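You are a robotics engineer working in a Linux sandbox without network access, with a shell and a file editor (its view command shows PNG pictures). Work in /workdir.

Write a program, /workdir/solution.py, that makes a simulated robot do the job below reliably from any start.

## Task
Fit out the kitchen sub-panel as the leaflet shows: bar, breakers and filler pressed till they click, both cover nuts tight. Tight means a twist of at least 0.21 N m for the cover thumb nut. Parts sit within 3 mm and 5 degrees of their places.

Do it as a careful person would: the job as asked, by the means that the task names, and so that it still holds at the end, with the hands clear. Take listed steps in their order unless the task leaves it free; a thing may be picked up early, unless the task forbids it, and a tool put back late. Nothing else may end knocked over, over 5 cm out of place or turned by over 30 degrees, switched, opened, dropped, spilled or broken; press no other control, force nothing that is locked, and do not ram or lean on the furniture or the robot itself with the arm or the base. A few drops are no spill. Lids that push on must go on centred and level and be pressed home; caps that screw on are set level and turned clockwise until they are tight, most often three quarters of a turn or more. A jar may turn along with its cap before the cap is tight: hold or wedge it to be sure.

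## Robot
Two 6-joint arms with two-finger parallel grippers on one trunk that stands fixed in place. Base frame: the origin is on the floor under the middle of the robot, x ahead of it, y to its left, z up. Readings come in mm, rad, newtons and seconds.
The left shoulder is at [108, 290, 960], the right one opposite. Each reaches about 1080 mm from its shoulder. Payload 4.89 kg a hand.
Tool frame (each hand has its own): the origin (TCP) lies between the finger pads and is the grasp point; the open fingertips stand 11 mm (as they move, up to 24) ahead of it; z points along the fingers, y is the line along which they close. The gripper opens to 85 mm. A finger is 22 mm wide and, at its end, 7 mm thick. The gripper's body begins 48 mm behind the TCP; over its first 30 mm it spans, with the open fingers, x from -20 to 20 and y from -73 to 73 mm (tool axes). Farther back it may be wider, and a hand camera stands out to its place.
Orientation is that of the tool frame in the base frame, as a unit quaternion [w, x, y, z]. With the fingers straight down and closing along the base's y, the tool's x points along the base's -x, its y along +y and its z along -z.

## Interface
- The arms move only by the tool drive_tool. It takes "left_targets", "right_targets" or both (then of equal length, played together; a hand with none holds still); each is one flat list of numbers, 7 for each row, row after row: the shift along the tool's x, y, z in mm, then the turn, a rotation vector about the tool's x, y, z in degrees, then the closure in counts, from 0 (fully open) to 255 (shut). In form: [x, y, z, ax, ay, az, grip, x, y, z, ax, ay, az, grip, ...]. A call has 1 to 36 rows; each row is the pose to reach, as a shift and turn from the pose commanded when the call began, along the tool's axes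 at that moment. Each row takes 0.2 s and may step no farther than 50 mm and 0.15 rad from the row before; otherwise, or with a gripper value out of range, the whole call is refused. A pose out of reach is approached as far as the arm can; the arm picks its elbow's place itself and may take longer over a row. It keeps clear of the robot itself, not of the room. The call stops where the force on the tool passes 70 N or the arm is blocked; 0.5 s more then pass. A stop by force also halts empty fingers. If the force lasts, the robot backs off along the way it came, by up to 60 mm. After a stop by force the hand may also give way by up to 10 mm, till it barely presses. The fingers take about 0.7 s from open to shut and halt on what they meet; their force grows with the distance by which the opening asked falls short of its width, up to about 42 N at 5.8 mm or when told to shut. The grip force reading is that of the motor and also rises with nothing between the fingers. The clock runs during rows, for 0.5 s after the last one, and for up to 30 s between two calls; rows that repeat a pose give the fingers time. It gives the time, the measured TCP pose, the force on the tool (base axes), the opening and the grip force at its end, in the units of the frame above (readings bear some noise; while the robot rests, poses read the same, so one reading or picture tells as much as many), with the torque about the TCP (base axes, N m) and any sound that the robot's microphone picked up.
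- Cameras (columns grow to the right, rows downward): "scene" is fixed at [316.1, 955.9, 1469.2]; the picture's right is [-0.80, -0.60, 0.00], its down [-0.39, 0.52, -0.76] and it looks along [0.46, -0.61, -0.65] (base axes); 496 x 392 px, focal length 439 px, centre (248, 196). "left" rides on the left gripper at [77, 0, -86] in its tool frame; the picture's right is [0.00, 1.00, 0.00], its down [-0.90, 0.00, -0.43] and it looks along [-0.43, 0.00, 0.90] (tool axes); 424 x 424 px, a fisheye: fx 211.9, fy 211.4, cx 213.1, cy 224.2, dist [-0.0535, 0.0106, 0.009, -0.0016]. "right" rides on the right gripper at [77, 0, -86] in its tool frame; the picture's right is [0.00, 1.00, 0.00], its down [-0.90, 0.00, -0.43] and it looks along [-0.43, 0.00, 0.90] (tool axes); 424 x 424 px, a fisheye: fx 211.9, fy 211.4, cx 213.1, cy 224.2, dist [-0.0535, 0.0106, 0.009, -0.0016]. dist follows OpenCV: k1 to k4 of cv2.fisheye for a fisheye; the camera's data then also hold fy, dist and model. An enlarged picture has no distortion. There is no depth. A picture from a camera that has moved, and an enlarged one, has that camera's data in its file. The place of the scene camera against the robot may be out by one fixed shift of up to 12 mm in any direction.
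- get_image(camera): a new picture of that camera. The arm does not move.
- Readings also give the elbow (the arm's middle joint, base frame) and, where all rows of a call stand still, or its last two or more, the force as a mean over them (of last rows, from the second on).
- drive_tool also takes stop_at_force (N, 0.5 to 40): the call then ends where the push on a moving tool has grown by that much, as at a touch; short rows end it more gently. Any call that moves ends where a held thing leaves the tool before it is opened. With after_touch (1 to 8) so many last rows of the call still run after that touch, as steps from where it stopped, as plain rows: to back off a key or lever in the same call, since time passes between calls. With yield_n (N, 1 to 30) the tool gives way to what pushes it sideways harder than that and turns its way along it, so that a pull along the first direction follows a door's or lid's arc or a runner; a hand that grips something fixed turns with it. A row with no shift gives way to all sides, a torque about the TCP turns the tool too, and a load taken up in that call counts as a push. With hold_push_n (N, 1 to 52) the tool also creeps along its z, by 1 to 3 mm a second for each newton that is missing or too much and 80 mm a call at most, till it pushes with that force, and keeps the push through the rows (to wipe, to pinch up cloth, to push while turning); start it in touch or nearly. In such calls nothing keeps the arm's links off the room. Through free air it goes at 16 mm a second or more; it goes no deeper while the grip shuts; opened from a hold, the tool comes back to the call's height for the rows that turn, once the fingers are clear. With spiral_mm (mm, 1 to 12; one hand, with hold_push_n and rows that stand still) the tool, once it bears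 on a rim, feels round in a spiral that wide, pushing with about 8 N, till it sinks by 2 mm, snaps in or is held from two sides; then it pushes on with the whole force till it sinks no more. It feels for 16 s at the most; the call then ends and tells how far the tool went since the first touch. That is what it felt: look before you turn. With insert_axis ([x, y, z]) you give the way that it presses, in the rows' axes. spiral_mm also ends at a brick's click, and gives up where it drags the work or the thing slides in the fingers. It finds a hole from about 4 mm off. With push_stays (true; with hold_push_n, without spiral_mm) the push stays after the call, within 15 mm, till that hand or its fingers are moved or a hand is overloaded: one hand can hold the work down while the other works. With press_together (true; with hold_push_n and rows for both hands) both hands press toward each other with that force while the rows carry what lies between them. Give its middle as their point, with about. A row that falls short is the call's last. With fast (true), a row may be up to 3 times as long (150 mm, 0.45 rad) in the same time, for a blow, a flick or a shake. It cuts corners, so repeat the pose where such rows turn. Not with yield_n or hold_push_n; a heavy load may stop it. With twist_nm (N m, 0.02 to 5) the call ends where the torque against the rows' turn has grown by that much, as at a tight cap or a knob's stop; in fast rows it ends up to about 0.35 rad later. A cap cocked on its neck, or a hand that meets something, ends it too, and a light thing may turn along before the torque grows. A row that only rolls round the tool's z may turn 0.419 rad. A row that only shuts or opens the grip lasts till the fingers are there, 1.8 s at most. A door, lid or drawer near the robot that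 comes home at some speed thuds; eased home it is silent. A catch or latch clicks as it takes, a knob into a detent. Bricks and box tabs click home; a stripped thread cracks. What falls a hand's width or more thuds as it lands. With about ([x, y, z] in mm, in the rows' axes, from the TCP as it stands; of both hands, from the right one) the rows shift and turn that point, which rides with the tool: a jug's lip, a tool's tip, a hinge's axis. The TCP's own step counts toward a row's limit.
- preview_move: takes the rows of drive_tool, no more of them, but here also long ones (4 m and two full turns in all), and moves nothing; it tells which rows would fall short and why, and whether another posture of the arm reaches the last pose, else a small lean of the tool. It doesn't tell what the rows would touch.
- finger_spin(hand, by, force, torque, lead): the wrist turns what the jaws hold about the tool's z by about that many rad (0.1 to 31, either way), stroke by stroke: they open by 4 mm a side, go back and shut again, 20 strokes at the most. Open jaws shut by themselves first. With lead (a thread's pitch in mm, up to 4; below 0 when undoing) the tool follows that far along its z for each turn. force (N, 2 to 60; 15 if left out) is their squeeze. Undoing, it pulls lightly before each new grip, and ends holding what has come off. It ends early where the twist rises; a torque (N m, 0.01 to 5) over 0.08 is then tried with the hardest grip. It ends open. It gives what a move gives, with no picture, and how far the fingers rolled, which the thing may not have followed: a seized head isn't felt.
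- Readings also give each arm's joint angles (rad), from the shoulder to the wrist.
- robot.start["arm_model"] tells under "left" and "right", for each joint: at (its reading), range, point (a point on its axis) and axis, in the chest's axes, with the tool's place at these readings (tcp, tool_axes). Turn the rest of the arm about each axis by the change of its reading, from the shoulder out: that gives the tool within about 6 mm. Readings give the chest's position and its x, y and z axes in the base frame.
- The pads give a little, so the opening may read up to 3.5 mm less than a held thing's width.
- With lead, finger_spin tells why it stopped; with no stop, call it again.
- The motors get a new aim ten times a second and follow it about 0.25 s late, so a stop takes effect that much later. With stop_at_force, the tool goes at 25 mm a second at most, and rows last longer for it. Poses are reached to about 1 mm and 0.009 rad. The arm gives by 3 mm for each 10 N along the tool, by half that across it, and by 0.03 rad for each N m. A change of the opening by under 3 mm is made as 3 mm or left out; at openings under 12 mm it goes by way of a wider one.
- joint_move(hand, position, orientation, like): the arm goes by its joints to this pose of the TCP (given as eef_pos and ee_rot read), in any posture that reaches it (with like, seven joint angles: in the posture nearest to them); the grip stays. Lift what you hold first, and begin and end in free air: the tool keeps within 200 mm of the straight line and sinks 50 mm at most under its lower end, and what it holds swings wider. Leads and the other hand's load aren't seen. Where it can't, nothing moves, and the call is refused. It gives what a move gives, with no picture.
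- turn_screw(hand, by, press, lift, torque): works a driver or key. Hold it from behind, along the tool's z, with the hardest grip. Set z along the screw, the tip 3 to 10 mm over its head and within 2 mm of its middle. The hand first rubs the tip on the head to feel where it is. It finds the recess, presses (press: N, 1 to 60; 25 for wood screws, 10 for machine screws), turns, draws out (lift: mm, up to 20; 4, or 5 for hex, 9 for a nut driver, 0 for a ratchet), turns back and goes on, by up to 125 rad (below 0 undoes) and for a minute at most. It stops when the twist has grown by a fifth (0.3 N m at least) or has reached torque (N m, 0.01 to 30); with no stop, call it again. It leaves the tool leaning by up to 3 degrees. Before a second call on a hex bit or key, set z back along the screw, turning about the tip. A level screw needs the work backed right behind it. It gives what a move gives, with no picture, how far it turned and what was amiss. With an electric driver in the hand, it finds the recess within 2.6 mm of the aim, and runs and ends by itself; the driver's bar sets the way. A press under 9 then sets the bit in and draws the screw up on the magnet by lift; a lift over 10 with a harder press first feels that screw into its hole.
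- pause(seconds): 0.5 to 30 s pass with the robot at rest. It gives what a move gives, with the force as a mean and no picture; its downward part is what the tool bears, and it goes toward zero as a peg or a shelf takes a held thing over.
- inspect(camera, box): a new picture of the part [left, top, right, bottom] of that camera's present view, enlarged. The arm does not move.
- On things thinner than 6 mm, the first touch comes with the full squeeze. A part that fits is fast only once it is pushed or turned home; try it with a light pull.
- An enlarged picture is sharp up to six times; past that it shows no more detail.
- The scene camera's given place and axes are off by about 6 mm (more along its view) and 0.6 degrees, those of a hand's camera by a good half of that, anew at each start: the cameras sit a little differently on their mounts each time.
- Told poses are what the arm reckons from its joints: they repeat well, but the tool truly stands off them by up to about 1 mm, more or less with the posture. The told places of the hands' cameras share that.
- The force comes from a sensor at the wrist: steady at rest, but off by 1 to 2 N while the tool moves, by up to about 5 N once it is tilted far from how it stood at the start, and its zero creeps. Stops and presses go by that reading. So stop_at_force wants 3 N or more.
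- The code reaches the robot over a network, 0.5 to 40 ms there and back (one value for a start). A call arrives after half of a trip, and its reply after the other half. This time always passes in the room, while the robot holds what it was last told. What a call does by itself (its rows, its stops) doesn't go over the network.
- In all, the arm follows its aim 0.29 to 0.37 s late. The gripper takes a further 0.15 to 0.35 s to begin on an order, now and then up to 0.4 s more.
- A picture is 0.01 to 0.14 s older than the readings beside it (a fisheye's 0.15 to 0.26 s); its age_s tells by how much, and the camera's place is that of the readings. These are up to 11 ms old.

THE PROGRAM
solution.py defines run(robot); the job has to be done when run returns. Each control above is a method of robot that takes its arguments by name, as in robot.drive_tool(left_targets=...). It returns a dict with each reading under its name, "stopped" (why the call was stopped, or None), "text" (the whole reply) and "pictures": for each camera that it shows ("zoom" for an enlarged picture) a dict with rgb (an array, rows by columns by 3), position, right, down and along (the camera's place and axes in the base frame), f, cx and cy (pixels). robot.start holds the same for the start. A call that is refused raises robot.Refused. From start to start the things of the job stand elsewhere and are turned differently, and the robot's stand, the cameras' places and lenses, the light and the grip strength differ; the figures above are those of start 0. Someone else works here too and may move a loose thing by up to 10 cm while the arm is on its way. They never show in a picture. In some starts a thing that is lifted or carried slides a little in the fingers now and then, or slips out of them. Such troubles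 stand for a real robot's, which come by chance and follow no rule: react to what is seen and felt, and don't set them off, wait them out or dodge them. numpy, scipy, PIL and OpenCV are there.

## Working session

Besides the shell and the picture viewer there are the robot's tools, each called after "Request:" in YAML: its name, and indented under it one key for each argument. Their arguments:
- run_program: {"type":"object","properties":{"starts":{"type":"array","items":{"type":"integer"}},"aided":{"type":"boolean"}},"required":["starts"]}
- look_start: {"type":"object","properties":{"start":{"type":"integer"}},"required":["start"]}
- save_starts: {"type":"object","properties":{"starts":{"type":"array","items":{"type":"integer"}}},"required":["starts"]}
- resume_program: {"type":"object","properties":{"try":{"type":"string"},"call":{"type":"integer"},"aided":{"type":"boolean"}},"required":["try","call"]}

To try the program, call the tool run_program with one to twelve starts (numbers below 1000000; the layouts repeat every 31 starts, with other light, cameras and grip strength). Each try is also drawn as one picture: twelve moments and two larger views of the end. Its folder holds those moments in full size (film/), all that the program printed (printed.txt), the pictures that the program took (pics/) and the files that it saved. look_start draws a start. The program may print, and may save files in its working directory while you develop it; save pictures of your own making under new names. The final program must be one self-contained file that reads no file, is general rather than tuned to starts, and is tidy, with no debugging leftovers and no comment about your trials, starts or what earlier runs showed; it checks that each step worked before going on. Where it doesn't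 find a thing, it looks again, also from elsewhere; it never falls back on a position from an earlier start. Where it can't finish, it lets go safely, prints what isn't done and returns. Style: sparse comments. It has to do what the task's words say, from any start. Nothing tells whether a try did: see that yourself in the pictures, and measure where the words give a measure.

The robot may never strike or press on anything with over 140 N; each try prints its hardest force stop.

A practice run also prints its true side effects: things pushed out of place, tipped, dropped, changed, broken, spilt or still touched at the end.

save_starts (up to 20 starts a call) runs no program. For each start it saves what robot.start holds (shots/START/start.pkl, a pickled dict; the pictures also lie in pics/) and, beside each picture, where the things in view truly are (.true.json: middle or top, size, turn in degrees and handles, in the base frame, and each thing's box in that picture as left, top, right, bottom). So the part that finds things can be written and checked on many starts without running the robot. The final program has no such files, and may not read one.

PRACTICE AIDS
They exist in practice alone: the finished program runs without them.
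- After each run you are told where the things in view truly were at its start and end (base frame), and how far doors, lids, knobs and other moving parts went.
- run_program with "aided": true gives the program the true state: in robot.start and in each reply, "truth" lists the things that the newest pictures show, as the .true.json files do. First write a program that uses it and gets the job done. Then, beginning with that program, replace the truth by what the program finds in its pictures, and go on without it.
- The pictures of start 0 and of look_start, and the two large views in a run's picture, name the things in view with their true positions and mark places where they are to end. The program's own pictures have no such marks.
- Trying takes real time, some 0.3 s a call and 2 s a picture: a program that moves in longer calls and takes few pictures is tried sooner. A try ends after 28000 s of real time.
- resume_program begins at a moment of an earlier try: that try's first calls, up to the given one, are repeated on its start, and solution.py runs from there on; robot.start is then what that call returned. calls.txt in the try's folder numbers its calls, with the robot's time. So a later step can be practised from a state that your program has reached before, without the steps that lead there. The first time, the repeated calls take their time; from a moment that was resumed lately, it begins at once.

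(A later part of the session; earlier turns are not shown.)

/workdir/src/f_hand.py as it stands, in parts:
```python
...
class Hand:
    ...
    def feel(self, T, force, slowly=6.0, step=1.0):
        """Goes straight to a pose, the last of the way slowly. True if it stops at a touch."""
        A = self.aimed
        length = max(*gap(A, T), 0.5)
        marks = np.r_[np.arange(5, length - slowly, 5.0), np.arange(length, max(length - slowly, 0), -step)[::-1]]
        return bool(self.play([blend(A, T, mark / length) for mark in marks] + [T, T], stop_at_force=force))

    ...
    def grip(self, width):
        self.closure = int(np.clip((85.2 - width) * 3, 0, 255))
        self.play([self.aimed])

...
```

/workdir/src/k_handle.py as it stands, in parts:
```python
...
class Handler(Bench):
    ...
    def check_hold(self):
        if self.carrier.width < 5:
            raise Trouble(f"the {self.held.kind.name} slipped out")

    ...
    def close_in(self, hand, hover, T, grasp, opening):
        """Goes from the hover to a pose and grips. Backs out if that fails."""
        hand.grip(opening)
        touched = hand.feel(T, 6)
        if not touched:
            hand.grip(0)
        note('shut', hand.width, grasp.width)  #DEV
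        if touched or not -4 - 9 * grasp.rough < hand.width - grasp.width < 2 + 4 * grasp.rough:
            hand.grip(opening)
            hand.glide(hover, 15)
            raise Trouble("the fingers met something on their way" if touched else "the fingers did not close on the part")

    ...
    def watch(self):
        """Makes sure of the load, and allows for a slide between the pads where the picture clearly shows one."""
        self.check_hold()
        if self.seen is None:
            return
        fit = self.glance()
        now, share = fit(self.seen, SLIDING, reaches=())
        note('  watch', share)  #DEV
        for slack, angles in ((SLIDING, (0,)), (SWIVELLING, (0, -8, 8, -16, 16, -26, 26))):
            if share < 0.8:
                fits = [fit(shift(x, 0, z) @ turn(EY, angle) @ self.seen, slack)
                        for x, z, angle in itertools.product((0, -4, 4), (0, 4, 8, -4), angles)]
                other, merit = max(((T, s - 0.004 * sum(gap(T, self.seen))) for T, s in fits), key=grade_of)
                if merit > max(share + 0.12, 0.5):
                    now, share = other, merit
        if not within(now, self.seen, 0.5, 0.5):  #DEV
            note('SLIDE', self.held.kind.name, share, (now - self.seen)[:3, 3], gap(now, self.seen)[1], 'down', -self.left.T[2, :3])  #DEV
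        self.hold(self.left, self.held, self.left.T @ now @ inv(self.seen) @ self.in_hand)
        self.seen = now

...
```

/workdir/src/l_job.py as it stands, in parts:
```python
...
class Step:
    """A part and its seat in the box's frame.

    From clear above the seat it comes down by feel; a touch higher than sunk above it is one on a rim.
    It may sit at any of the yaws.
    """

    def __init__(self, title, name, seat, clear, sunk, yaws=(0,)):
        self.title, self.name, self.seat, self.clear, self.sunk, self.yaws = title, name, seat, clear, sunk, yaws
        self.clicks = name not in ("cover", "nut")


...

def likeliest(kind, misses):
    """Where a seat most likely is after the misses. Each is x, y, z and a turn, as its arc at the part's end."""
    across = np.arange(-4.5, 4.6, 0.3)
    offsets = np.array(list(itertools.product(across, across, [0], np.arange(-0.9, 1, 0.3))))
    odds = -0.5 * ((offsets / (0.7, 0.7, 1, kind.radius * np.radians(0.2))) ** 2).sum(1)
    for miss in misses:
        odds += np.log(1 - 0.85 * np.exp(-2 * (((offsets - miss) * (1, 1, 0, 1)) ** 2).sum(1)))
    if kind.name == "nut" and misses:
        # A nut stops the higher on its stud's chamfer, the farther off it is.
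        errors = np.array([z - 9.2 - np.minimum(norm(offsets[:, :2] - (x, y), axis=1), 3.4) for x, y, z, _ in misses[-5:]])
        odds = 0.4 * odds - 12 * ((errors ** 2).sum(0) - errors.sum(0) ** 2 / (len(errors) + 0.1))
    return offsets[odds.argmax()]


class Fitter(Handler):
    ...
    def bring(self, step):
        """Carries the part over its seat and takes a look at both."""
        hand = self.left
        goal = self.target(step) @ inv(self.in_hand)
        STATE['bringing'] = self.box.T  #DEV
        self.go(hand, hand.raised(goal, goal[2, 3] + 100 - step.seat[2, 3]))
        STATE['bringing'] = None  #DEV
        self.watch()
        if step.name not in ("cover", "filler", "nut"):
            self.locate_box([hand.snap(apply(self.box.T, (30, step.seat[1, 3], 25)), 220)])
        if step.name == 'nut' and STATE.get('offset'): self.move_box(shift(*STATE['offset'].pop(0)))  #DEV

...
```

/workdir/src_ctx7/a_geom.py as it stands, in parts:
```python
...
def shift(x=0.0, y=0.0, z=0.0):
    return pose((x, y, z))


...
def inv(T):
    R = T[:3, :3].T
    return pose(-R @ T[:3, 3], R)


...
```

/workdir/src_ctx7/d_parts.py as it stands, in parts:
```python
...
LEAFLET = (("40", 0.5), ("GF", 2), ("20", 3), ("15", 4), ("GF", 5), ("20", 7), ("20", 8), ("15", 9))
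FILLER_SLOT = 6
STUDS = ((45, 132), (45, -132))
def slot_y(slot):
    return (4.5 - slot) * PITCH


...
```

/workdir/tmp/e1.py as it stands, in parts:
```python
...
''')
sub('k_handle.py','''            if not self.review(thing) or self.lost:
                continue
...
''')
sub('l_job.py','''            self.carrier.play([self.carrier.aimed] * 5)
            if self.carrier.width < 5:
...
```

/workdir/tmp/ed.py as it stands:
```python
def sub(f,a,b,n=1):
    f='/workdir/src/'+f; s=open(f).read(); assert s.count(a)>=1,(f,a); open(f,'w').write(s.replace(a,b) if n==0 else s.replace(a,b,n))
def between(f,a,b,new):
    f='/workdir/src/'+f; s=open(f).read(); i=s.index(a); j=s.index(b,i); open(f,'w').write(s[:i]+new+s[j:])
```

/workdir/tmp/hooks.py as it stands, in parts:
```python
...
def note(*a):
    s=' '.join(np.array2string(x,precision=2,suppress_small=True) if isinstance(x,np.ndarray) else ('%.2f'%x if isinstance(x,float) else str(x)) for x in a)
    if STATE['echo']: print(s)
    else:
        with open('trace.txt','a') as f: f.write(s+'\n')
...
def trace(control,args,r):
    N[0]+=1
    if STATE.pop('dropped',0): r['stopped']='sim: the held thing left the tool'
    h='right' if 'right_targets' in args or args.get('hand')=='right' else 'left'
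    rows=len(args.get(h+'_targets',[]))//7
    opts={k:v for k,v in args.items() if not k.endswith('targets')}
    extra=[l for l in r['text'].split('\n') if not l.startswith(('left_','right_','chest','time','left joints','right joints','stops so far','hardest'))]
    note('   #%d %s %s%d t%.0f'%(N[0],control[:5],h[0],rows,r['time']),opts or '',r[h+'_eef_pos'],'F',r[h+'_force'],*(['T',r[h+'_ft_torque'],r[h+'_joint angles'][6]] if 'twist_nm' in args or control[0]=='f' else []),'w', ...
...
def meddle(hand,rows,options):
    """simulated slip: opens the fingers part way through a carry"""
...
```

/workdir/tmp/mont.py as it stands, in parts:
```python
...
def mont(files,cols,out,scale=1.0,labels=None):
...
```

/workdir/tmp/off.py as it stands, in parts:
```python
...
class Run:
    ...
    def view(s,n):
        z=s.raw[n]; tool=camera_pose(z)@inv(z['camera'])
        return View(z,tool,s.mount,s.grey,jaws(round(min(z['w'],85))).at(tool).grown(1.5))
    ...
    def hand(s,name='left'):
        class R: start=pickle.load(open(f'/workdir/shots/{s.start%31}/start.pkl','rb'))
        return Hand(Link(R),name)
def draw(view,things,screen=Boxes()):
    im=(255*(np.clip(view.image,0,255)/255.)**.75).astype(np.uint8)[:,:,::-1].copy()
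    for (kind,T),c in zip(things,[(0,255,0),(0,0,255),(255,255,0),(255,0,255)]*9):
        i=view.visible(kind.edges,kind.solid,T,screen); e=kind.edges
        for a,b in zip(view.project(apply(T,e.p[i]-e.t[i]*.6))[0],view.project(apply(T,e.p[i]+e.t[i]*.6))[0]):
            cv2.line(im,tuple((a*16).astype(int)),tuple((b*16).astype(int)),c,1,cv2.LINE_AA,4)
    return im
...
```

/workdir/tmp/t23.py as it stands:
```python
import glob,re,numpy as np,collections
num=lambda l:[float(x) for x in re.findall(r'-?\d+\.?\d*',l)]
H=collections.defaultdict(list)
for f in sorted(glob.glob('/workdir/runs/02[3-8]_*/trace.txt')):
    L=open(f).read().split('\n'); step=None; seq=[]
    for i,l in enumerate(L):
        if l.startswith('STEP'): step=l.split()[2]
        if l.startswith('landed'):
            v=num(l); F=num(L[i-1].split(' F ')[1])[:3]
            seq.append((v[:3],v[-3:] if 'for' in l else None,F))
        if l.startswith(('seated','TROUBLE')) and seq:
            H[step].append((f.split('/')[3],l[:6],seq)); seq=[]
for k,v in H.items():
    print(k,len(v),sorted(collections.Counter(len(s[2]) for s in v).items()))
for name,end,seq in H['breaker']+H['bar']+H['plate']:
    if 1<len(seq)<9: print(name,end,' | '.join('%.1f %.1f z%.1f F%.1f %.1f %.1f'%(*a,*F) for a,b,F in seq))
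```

```bash
cd /workdir; sed -i "s/step=l.split()\[2\]/step=(l.split()+['cover'])[2]/" tmp/t23.py; python3 tmp/t23.py | cut -c1-330
```

```text
bar 53 [(1, 47), (2, 5), (4, 1)]
breaker 411 [(1, 355), (2, 16), (3, 2), (4, 1), (6, 1), (7, 1), (8, 2), (12, 1), (16, 32)]
cover 41 [(1, 40), (2, 1)]
plate 39 [(1, 38), (8, 1)]
thumb 88 [(1, 67), (2, 5), (3, 2), (4, 6), (7, 1), (8, 1), (16, 6)]
None 2 [(1, 2)]
023_start12 seated 0.2 -0.2 z4.4 F-1.3 0.0 0.0 | -0.0 0.2 z0.9 F-0.1 0.5 1.1
023_start18 seated 0.8 0.3 z4.4 F0.0 -0.4 -1.7 | 0.0 0.5 z0.8 F0.5 -0.2 0.5
023_start18 seated -0.3 -0.2 z5.0 F-0.5 -0.4 -0.7 | 0.1 0.3 z5.7 F-1.1 -0.4 -0.9 | 0.2 -0.6 z6.0 F-0.7 -0.7 -1.5 | -0.8 -0.2 z1.2 F-0.2 -0.8 -0.1
023_start3 seated 0.0 -0.1 z4.8 F-0.4 -0.3 -0.3 | 0.2 0.3 z4.6 F0.4 0.0 -0.9 | -0.8 -0.4 z1.0 F0.2 0.2 0.9
023_start8 seated -0.0 0.6 z6.7 F0.3 0.3 1.6 | 0.0 0.2 z0.9 F-0.1 1.1 1.4
024_start11 seated 0.4 -0.3 z4.6 F-0.3 -0.6 0.6 | 0.1 -0.4 z2.4 F0.1 -1.1 1.8
024_start14 seated -0.3 0.1 z4.5 F-0.4 0.3 -1.3 | -0.2 -0.2 z1.0 F-0.7 -0.3 0.1
024_start20 seated 0.1 -0.4 z4.4 F-1.1 -0.8 -1.2 | 0.1 -0.3 z1.0 F0.1 -0.2 0.3
024_start26 seated 0.2 0.5 z4.4 F0.0 0.6 -2.3 | 0.0 -0.1 z0.5 F-0.2 0.6 -2.2
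024_start26 seated -0.3 0.2 z4.0 F-0.8 0.6 -1.5 | 0.3 0.1 z5.6 F-0.5 0.9 -1.5 | -0.8 0.2 z0.6 F-0.4 1.2 0.4
024_start26 seated -0.3 0.6 z4.6 F-0.2 1.4 -0.2 | -0.2 -0.6 z10.6 F0.7 0.4 -0.2 | -0.1 0.2 z7.0 F0.6 0.8 -0.8 | -0.2 0.3 z5.6 F-2.1 1.7 -1.9 | 0.1 -0.0 z6.1 F-2.4 1.2 -0.4 | 0.5 0.1 z6.8 F-0.5 0.5 -0.4 | -0.5 0.6 z1.7 F-0.1 0.4 0.3
025_start64 seated -0.8 -0.5 z5.5 F-0.8 -0.1 -2.4 | -0.1 -0.3 z6.6 F-1.2 0.0 -1.7 | -0.4 -0.1 z5.8 F-1.5 -0.3 -1.9 | 0.3 -0.3 z7.3 F-0.1 0.4 -2.0 | -0.7 0.2 z5.0 F-2.3 -0.9 -2.7 | -0.3 0.1 z6.2 F-1.6 -1.3 -0.9 | 0.5 0.4 z7.5 F-0.9 -0.4 -2.0 | -0.9 0.2 z2.4 F-2.1 -2.3 -0.3
025_start67 seated -0.1 0.4 z4.0 F0.9 0.3 -1.4 | -0.1 -0.4 z1.0 F0.7 0.6 0.4
025_start68 seated 0.2 0.0 z4.4 F-0.3 0.7 -1.1 | -0.1 0.1 z0.8 F0.2 1.0 0.7
025_start69 seated -0.2 -0.1 z4.2 F-0.9 0.2 -1.8 | -0.0 0.1 z4.6 F-0.4 -0.2 -1.1 | 0.0 0.1 z4.5 F0.0 -0.8 -1.4 | 0.0 0.1 z4.6 F-0.6 -0.2 -1.6 | 0.8 -0.9 z10.6 F-0.4 -1.4 -0.5 | -0.7 0.2 z1.0 F-0.6 1.2 1.5
025_start70 seated 0.0 0.1 z4.7 F-1.8 0.1 -0.9 | -0.1 0.2 z0.9 F-0.7 0.8 0.4
025_start72 seated 0.3 -0.4 z9.9 F-0.2 0.0 -0.4 | 0.1 0.7 z0.8 F-0.2 0.2 0.9
027_start76 seated 0.3 -0.5 z4.5 F1.9 -0.3 -0.7 | -0.1 0.0 z1.1 F1.4 -0.4 1.6
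028_start88 seated 0.2 0.4 z7.3 F0.8 -0.5 1.1 | -0.1 -0.4 z0.2 F0.8 -0.4 0.1
028_start91 seated 0.0 0.6 z4.6 F-0.1 0.9 -0.7 | -0.1 0.7 z5.1 F0.9 1.7 -1.7 | 0.2 -0.1 z10.6 F0.8 -0.1 0.5 | -0.1 -0.8 z10.3 F0.3 0.2 0.4 | -0.4 -0.1 z9.9 F1.1 0.3 -1.4 | 0.2 0.3 z5.9 F0.4 0.4 -0.9 | 0.5 0.6 z6.0 F0.2 0.4 -1.1 | -0.6 0.8 z0.8 F0.0 0.6 0.7
028_start93 seated 0.1 -0.2 z4.8 F0.2 -0.1 -1.1 | -0.2 -0.1 z1.2 F-0.1 0.0 0.2
028_start96 seated -0.0 0.3 z4.6 F-0.6 0.4 -0.3 | -0.5 -0.2 z1.0 F-0.1 0.6 0.8
028_start97 seated -0.2 0.1 z4.2 F-0.2 0.0 -2.0 | -0.2 0.1 z4.0 F-0.2 0.3 -2.1
023_start8 seated 0.4 -0.4 z4.1 F0.2 0.6 1.4 | -0.3 0.3 z1.2 F-0.3 0.5 1.6
025_start69 seated 0.6 -0.8 z3.3 F1.3 0.7 1.3 | 0.3 0.3 z0.6 F0.1 0.3 1.3
027_start76 seated 0.1 -0.0 z3.1 F-0.4 -0.7 1.2 | -0.0 0.6 z3.3 F-0.1 0.0 1.3 | -0.6 -0.0 z3.1 F0.5 0.1 0.5 | 0.7 -1.0 z0.7 F0.6 -0.4 1.2
027_start79 seated 0.0 -0.6 z3.7 F0.4 -0.3 0.6 | -0.1 0.6 z1.5 F0.2 0.3 1.2
027_start81 seated 0.3 0.7 z3.4 F0.2 0.0 0.0 | 0.2 -0.3 z0.8 F-0.2 -0.2 0.9
028_start97 seated 0.0 0.3 z3.5 F0.2 0.5 -0.4 | 0.1 -0.4 z1.3 F-0.2 -0.3 0.6
028_start93 seated 0.1 0.4 z7.2 F-0.3 0.1 1.1 | -0.6 0.0 z6.2 F0.2 0.0 0.0 | -0.4 -0.2 z6.6 F-1.2 -0.1 0.5 | -0.4 -0.2 z6.7 F-2.5 -0.2 1.7 | 0.2 -0.1 z7.3 F-0.9 -0.1 0.3 | 0.3 -0.3 z7.7 F-0.1 -0.2 0.7 | 1.1 0.4 z8.9 F-0.6 0.2 0.9 | -0.8 0.7 z1.4 F-0.3 0.8 0.8
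```

```bash
cd /workdir; sed -n '60,75p;99,135p' runs/028_start91/trace.txt | grep -v "recheck [^*]*$" | cut -c1-150; cd tmp; cat > t24.py <<'E'
from off import *
r=Run('028_start91'); print([n for n in sorted(r.raw) if 55<n<100])
ims=[draw(r.view(n),[]) for n in sorted(r.raw) if 58<n<73]
r=Run('028_start96')
ims+=[draw(r.view(n),[]) for n in (322,324,326,330)]
mont(ims,4,'m.png',.8)
E
python3 t24.py
```

```text
found nut [-152.82 -158.32    8.  ] 0.00
found filler [-160.91  113.93   12.1 ] 90.00
STEP neutral bar
   #56 drive l14 t157  [680.8, 321.8, 894.5] F [-0.7, 1.5, 1.2] w 85.20 0.00  
   #58 drive l10 t160  [763.0, 377.4, 855.0] F [-0.5, -0.2, 1.0] w 85.20 0.00  
   #60 drive l10 t162  [680.6, 432.7, 894.3] F [0.8, -0.7, -1.0] w 85.20 0.20  
  recheck bar 0.86 0.29 0.47 *
MOVE bar [-200.81    2.18   10.09] tilt 59.57 w 20.00 34 slope 30.43 
   #62 drive l20 t168  [622.9, 343.1, 873.9] F [0.9, -0.4, -1.8] w 85.20 0.00  
  hover 0.89 0.18 0.08
   #64 drive l1 t170  [622.9, 343.1, 873.9] F [1.0, 0.0, -1.6] w 34.30 0.00  
   #65 drive l24 t175 {'stop_at_force': 6} [623.0, 343.1, 784.0] F [1.6, 0.2, -1.1] w 34.30 0.20  
   #66 drive l1 t177  [623.0, 343.2, 783.9] F [1.2, 0.1, -1.7] w 19.90 50.40  
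shut 19.90 20.00
  sight bar 0.71 [ 0.16 -0.02  1.18]
   #68 drive l4 t178  [623.1, 343.0, 789.7] F [1.3, -0.4, -2.2] w 19.90 50.50  
   #93 drive l1 t247  [921.7, 220.6, 925.8] F [0.0, 1.2, 0.3] w 84.70 0.20  
   #94 drive l9 t250  [750.9, 234.6, 929.3] F [-0.2, 0.7, -0.1] w 84.70 0.10  
   #96 drive l14 t254  [803.8, 343.2, 905.6] F [-0.7, 0.0, 1.3] w 84.70 0.10  
   #98 drive l14 t258  [750.2, 344.7, 929.6] F [1.2, -1.5, -1.6] w 84.70 0.20  
  recheck bar 0.90 40.29 34.88 *
MOVE bar [-129.96 -108.1    10.  ] tilt 0.00 w 12.00 32 slope 12.00 rough
   #100 drive l16 t267  [713.8, 248.6, 871.0] F [0.6, 0.4, -0.6] w 84.70 0.10  
  hover 0.98 0.30 0.08
   #102 drive l1 t268  [713.9, 248.6, 871.1] F [0.0, 0.4, -0.3] w 31.70 0.10  
   #103 drive l22 t274 {'stop_at_force': 6} [713.9, 247.9, 790.4] F [0.3, 0.0, 0.1] w 31.70 0.00  
   #104 drive l1 t275  [713.9, 247.9, 790.8] F [0.0, 0.0, 1.4] w 12.50 50.60  
shut 12.50 12.00
   #105 drive l4 t276  [713.7, 248.0, 796.5] F [0.8, -0.2, -1.2] w 12.50 50.30  
   #106 drive l10 t279  [713.7, 248.0, 870.1] F [0.4, 0.1, -1.8] w 12.50 51.10  
  roll 0.83 [-2.99 -1.11  0.19] [-0.49 14.48  0.07]
   #108 drive l17 t283  [726.2, 153.3, 927.4] F [0.0, -0.4, -0.9] w 12.50 51.20  
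  roll 0.91 [0.02 0.27 0.14] [ 0.36 -1.65  0.01]
   #110 drive r27 t290  [643.9, 82.8, 957.0] F [1.4, 0.2, -2.3] w 33.60 0.10  
   #111 drive r1 t290  [644.0, 82.8, 957.1] F [1.6, 0.5, -2.3] w 33.60 0.10  
   #112 drive r18 t295 {'stop_at_force': 6} [684.7, 116.3, 927.6] F [1.4, -0.4, -2.4] w 33.60 0.00  
   #113 drive r1 t296  [683.9, 116.8, 927.0] F [-0.3, 1.1, -2.6] w 12.00 50.60  
shut 12.00 12
   #114 drive l1 t298  [726.5, 153.2, 927.8] F [0.1, -0.5, 0.3] w 36.00 0.00  
   #115 drive l8 t300  [748.8, 172.8, 979.3] F [0.1, -1.1, 0.3] w 36.00 0.10  
   #116 drive l1 t302  [748.9, 172.8, 979.3] F [-0.1, -1.1, 0.3] w 85.20 0.20  
   #117 drive r36 t310  [678.5, 130.7, 923.8] F [0.6, 0.0, -2.1] w 12.00 50.60  
   #118 drive r13 t313  [674.0, 134.4, 926.0] F [0.2, 0.1, -2.8] w 12.00 51.30  
   #119 drive l11 t316  [765.3, 199.6, 996.6] F [0.7, -1.5, -0.7] w 85.20 0.00  
   #121 drive l17 t320  [772.8, 215.7, 984.9] F [-0.1, -0.6, 0.9] w 85.20 0.00  
   #123 drive l17 t325  [765.6, 111.3, 996.7] F [0.0, 1.2, -0.3] w 85.20 0.10  
  in right 0.86 [-0.25 -0.37  0.66] [-0.15  0.12  0.11]
   #125 drive l29 t333  [768.3, 169.5, 967.7] F [0.1, 0.1, 0.2] w 85.20 0.00  
   #126 drive l1 t334  [768.4, 169.5, 967.7] F [-0.1, -0.1, 0.0] w 28.10 0.10  
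   #127 drive l18 t339 {'stop_at_force': 6} [740.7, 159.2, 915.5] F [0.5, 0.2, 0.5] w 28.10 0.00  
   #128 drive l1 t340  [740.7, 159.2, 915.5] F [0.5, 0.8, 1.0] w 12.00 51.00  
shut 12.00 12
   #129 drive r1 t341  [673.7, 134.1, 926.3] F [0.9, -0.5, -2.5] w 36.00 0.00  
[57, 59, 61, 63, 67, 71, 79, 86, 88, 90, 92, 95, 97, 99]
```

View /workdir/tmp/m.png

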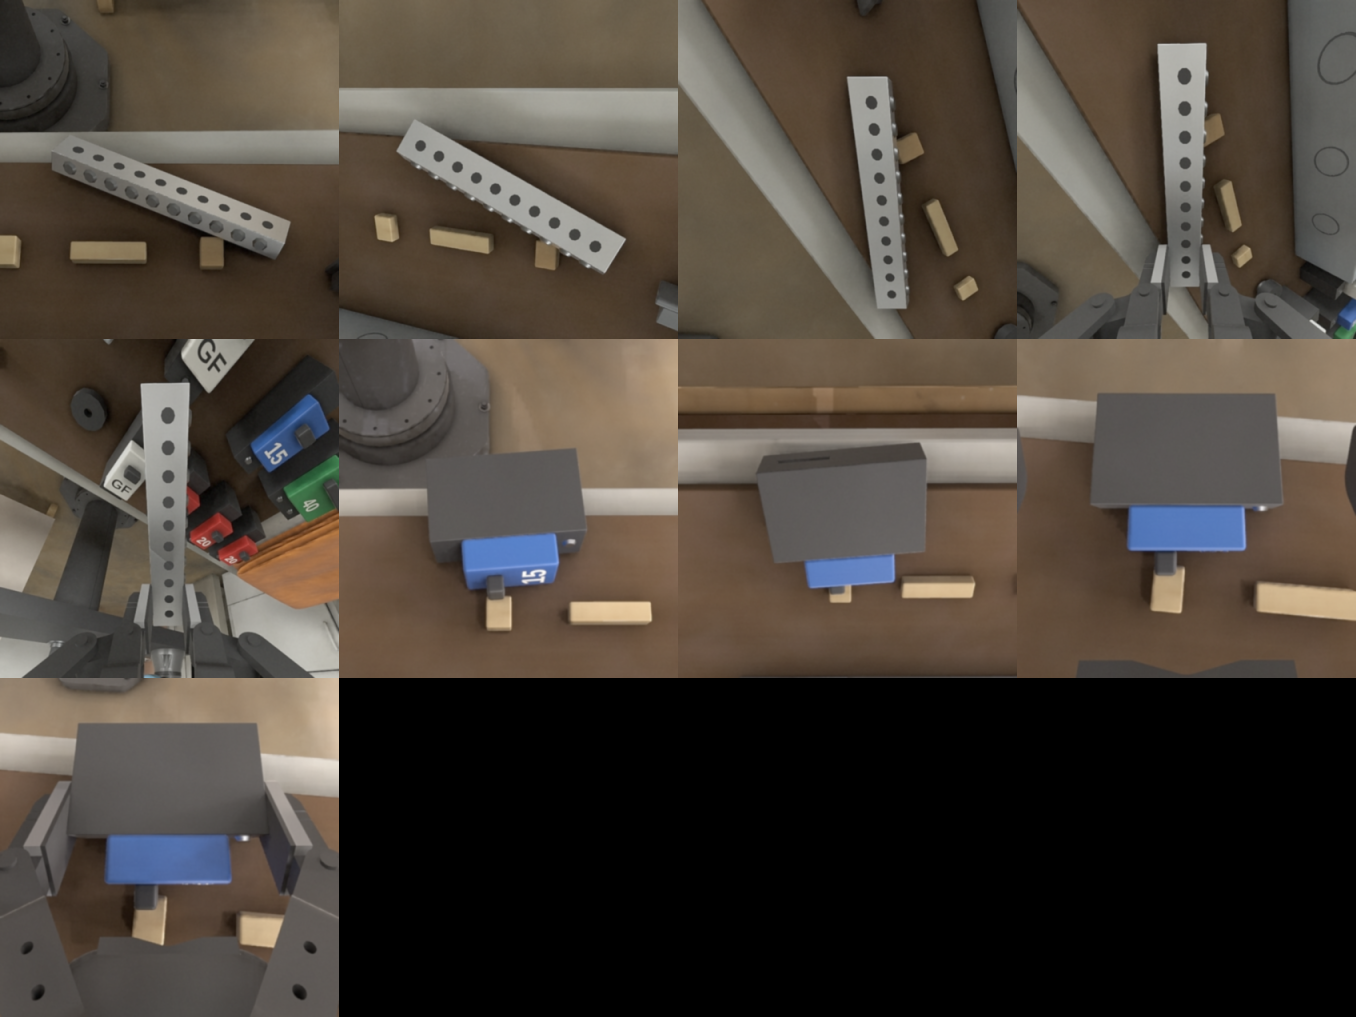

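```bash
cd /workdir; cat > tmp/t25.py <<'E'
import glob,re,numpy as np,collections
num=lambda l:[float(x) for x in re.findall(r'-?\d+\.?\d*',l[l.index('['):])]
S=collections.defaultdict(list); Ld=collections.defaultdict(list)
for f in sorted(glob.glob('/workdir/runs/02[38]_*/trace.txt')):
    first=False
    for l in open(f):
        if l.startswith('STEP'): step=(l.split()+['cover'])[2]; first=True
        if l.startswith('seated'): S[step].append(num(l)[:3])
        if l.startswith('landed') and first: Ld[step].append(num(l)[:3]); first=False
for k in S: print(k,len(S[k]),'seated',np.mean(S[k],0).round(2),np.std(S[k],0).round(2),'first landing',np.median(Ld[k],0).round(2),np.std(Ld[k],0).round(2))
L=np.array(Ld['breaker'])
for lo in np.arange(-1.2,1,.3):
    m=(L[:,0]>=lo)&(L[:,0]<lo+.3); print('%.1f'%lo,m.sum(),(L[m,2]>3).sum(),np.round(L[m,2].mean(),1) if m.any() else '')
E
python3 tmp/t25.py
```

```text
bar 25 seated [ 0.11 -0.03 -0.89] [0.39 0.13 1.07] first landing [ 0.27 -0.02  0.72] [0.3  0.23 0.96]
breaker 192 seated [-0.36  0.04  0.26] [0.45 0.29 0.39] first landing [0.06 0.06 0.9 ] [0.3  0.27 1.07]
cover 24 seated [0.37 0.06 0.53] [0.55 0.56 0.31] first landing [ 0.1  -0.02  0.56] [0.34 0.27 2.99]
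plate 24 seated [ 0.28 -0.2   0.23] [0.38 0.48 0.43] first landing [0.15 0.08 1.4 ] [0.3  0.31 1.33]
thumb 47 seated [ 0.37  0.03 -0.19] [0.37 0.27 0.49] first landing [-0.06 -0.08  5.4 ] [0.29 0.37 1.94]
-1.2 0 0 
-0.9 4 0 0.8
-0.6 17 1 1.1
-0.3 56 6 1.4
0.0 81 5 1.1
0.3 26 0 1.0
0.6 8 1 1.4
0.9 0 0 
```

```bash
cd /workdir/tmp; cat > e2.py <<'E'
from ed import *
between('l_job.py','    From clear above the seat','def likeliest','''    From clear above the seat it comes down by feel. A touch below sunk is one in the seat, below ramp one on a lead-in.
    It may sit at any of the yaws.
    """

    def __init__(self, title, name, seat, clear, sunk, ramp=0.0, yaws=(0,)):
        self.title, self.name, self.seat, self.yaws = title, name, seat, yaws
        self.clear, self.sunk, self.ramp = clear, sunk, ramp
        self.clicks = name not in ("cover", "nut")


STEPS = [Step("neutral bar", "bar", shift(58, 0, 23), 11, 2.9, 3.6, (0, 180)),
         *(Step(f"{name} breaker in slot {int(slot) + 1}", name, shift(-33, slot_y(slot), 12.5), 66, 3.5, 8.5)
           for name, slot in LEAFLET),
         Step("cover", "cover", shift(z=58), 28, 2.5),
         Step("filler plate", "filler", shift(-32.7, slot_y(FILLER_SLOT), 52), 33, 3.5, 8.5, (0, 180)),
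         *(Step(f"{side} thumb nut", "nut", shift(x, y, 61.5), 19, 10, yaws=range(0, 360, 30))
           for side, (x, y) in zip(("left", "right"), STUDS))]


''')
sub('l_job.py','''            self.check_hold()
            landed = inv(seat) @ self.carried
''','''            if step.sunk <= (inv(seat) @ self.carried)[2, 3] < step.ramp:
                note('ramp', (inv(seat) @ self.carried)[:3, 3])  #DEV
                hand.feel(shift(z=-3) @ goal, 14, 15)
            self.check_hold()
            landed = inv(seat) @ self.carried
''')
sub('l_job.py',"if step.name == 'nut' and STATE.get('offset')","if STATE.get('offset')")
sub('k_handle.py','''        if not touched:
            hand.grip(0)
''','''        if not touched:
            for width in (*np.arange(opening - 4, grasp.width, -4), 0):
                hand.grip(width)
''')
E
python3 e2.py; cd ..; python3 tmp/build.py dev
python3 - <<'E'
import json
o=lambda *a:[list(x) for x in a]
cfg={"98":{"state":{"offset":o((0,0),(1.5,0),(-1.5,0),(2.2,0),(-2.2,0),(0,1.2),(0,-1.2),(1.2,1),(-1.2,-1),(0,0),(1.5,0),(0,0),(0,0))}},
     "99":{"state":{"offset":o((1,0),(-1.2,0),(1.2,0),(-1.8,0.5),(1.8,-0.5),(0,2),(0,-2),(3,0),(-3,0),(0,0),(-1.5,0),(0,0),(0,0))}},
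     "100":{"p":0.8,"n":2,"land":0.5,"steps":["nut"],"state":{"only":["cover","nut"]}},
     "101":{"p":0.8,"n":2,"land":0.5,"steps":["nut"],"state":{"only":["cover","nut"]}},
     "102":{"p":0.6,"land":0.25,"steps":["breaker"]},
     "103":{"p":0.6,"land":0.25,"steps":["breaker"]},
     "104":{"p":0.6,"land":0.25,"steps":["breaker"]},
     "105":{"p":0.8,"n":2,"land":0.3,"steps":["cover","filler","nut"]},
     "106":{"p":0.5,"n":2,"else":0.2,"land":0.2,"steps":["bar","cover","filler"]},
     "107":{"p":0.4,"else":0.15,"land":0.1,"steps":[""]}}
json.dump(cfg,open('/workdir/tmp/meddle.json','w'))
E
```

```text
2164 lines
```

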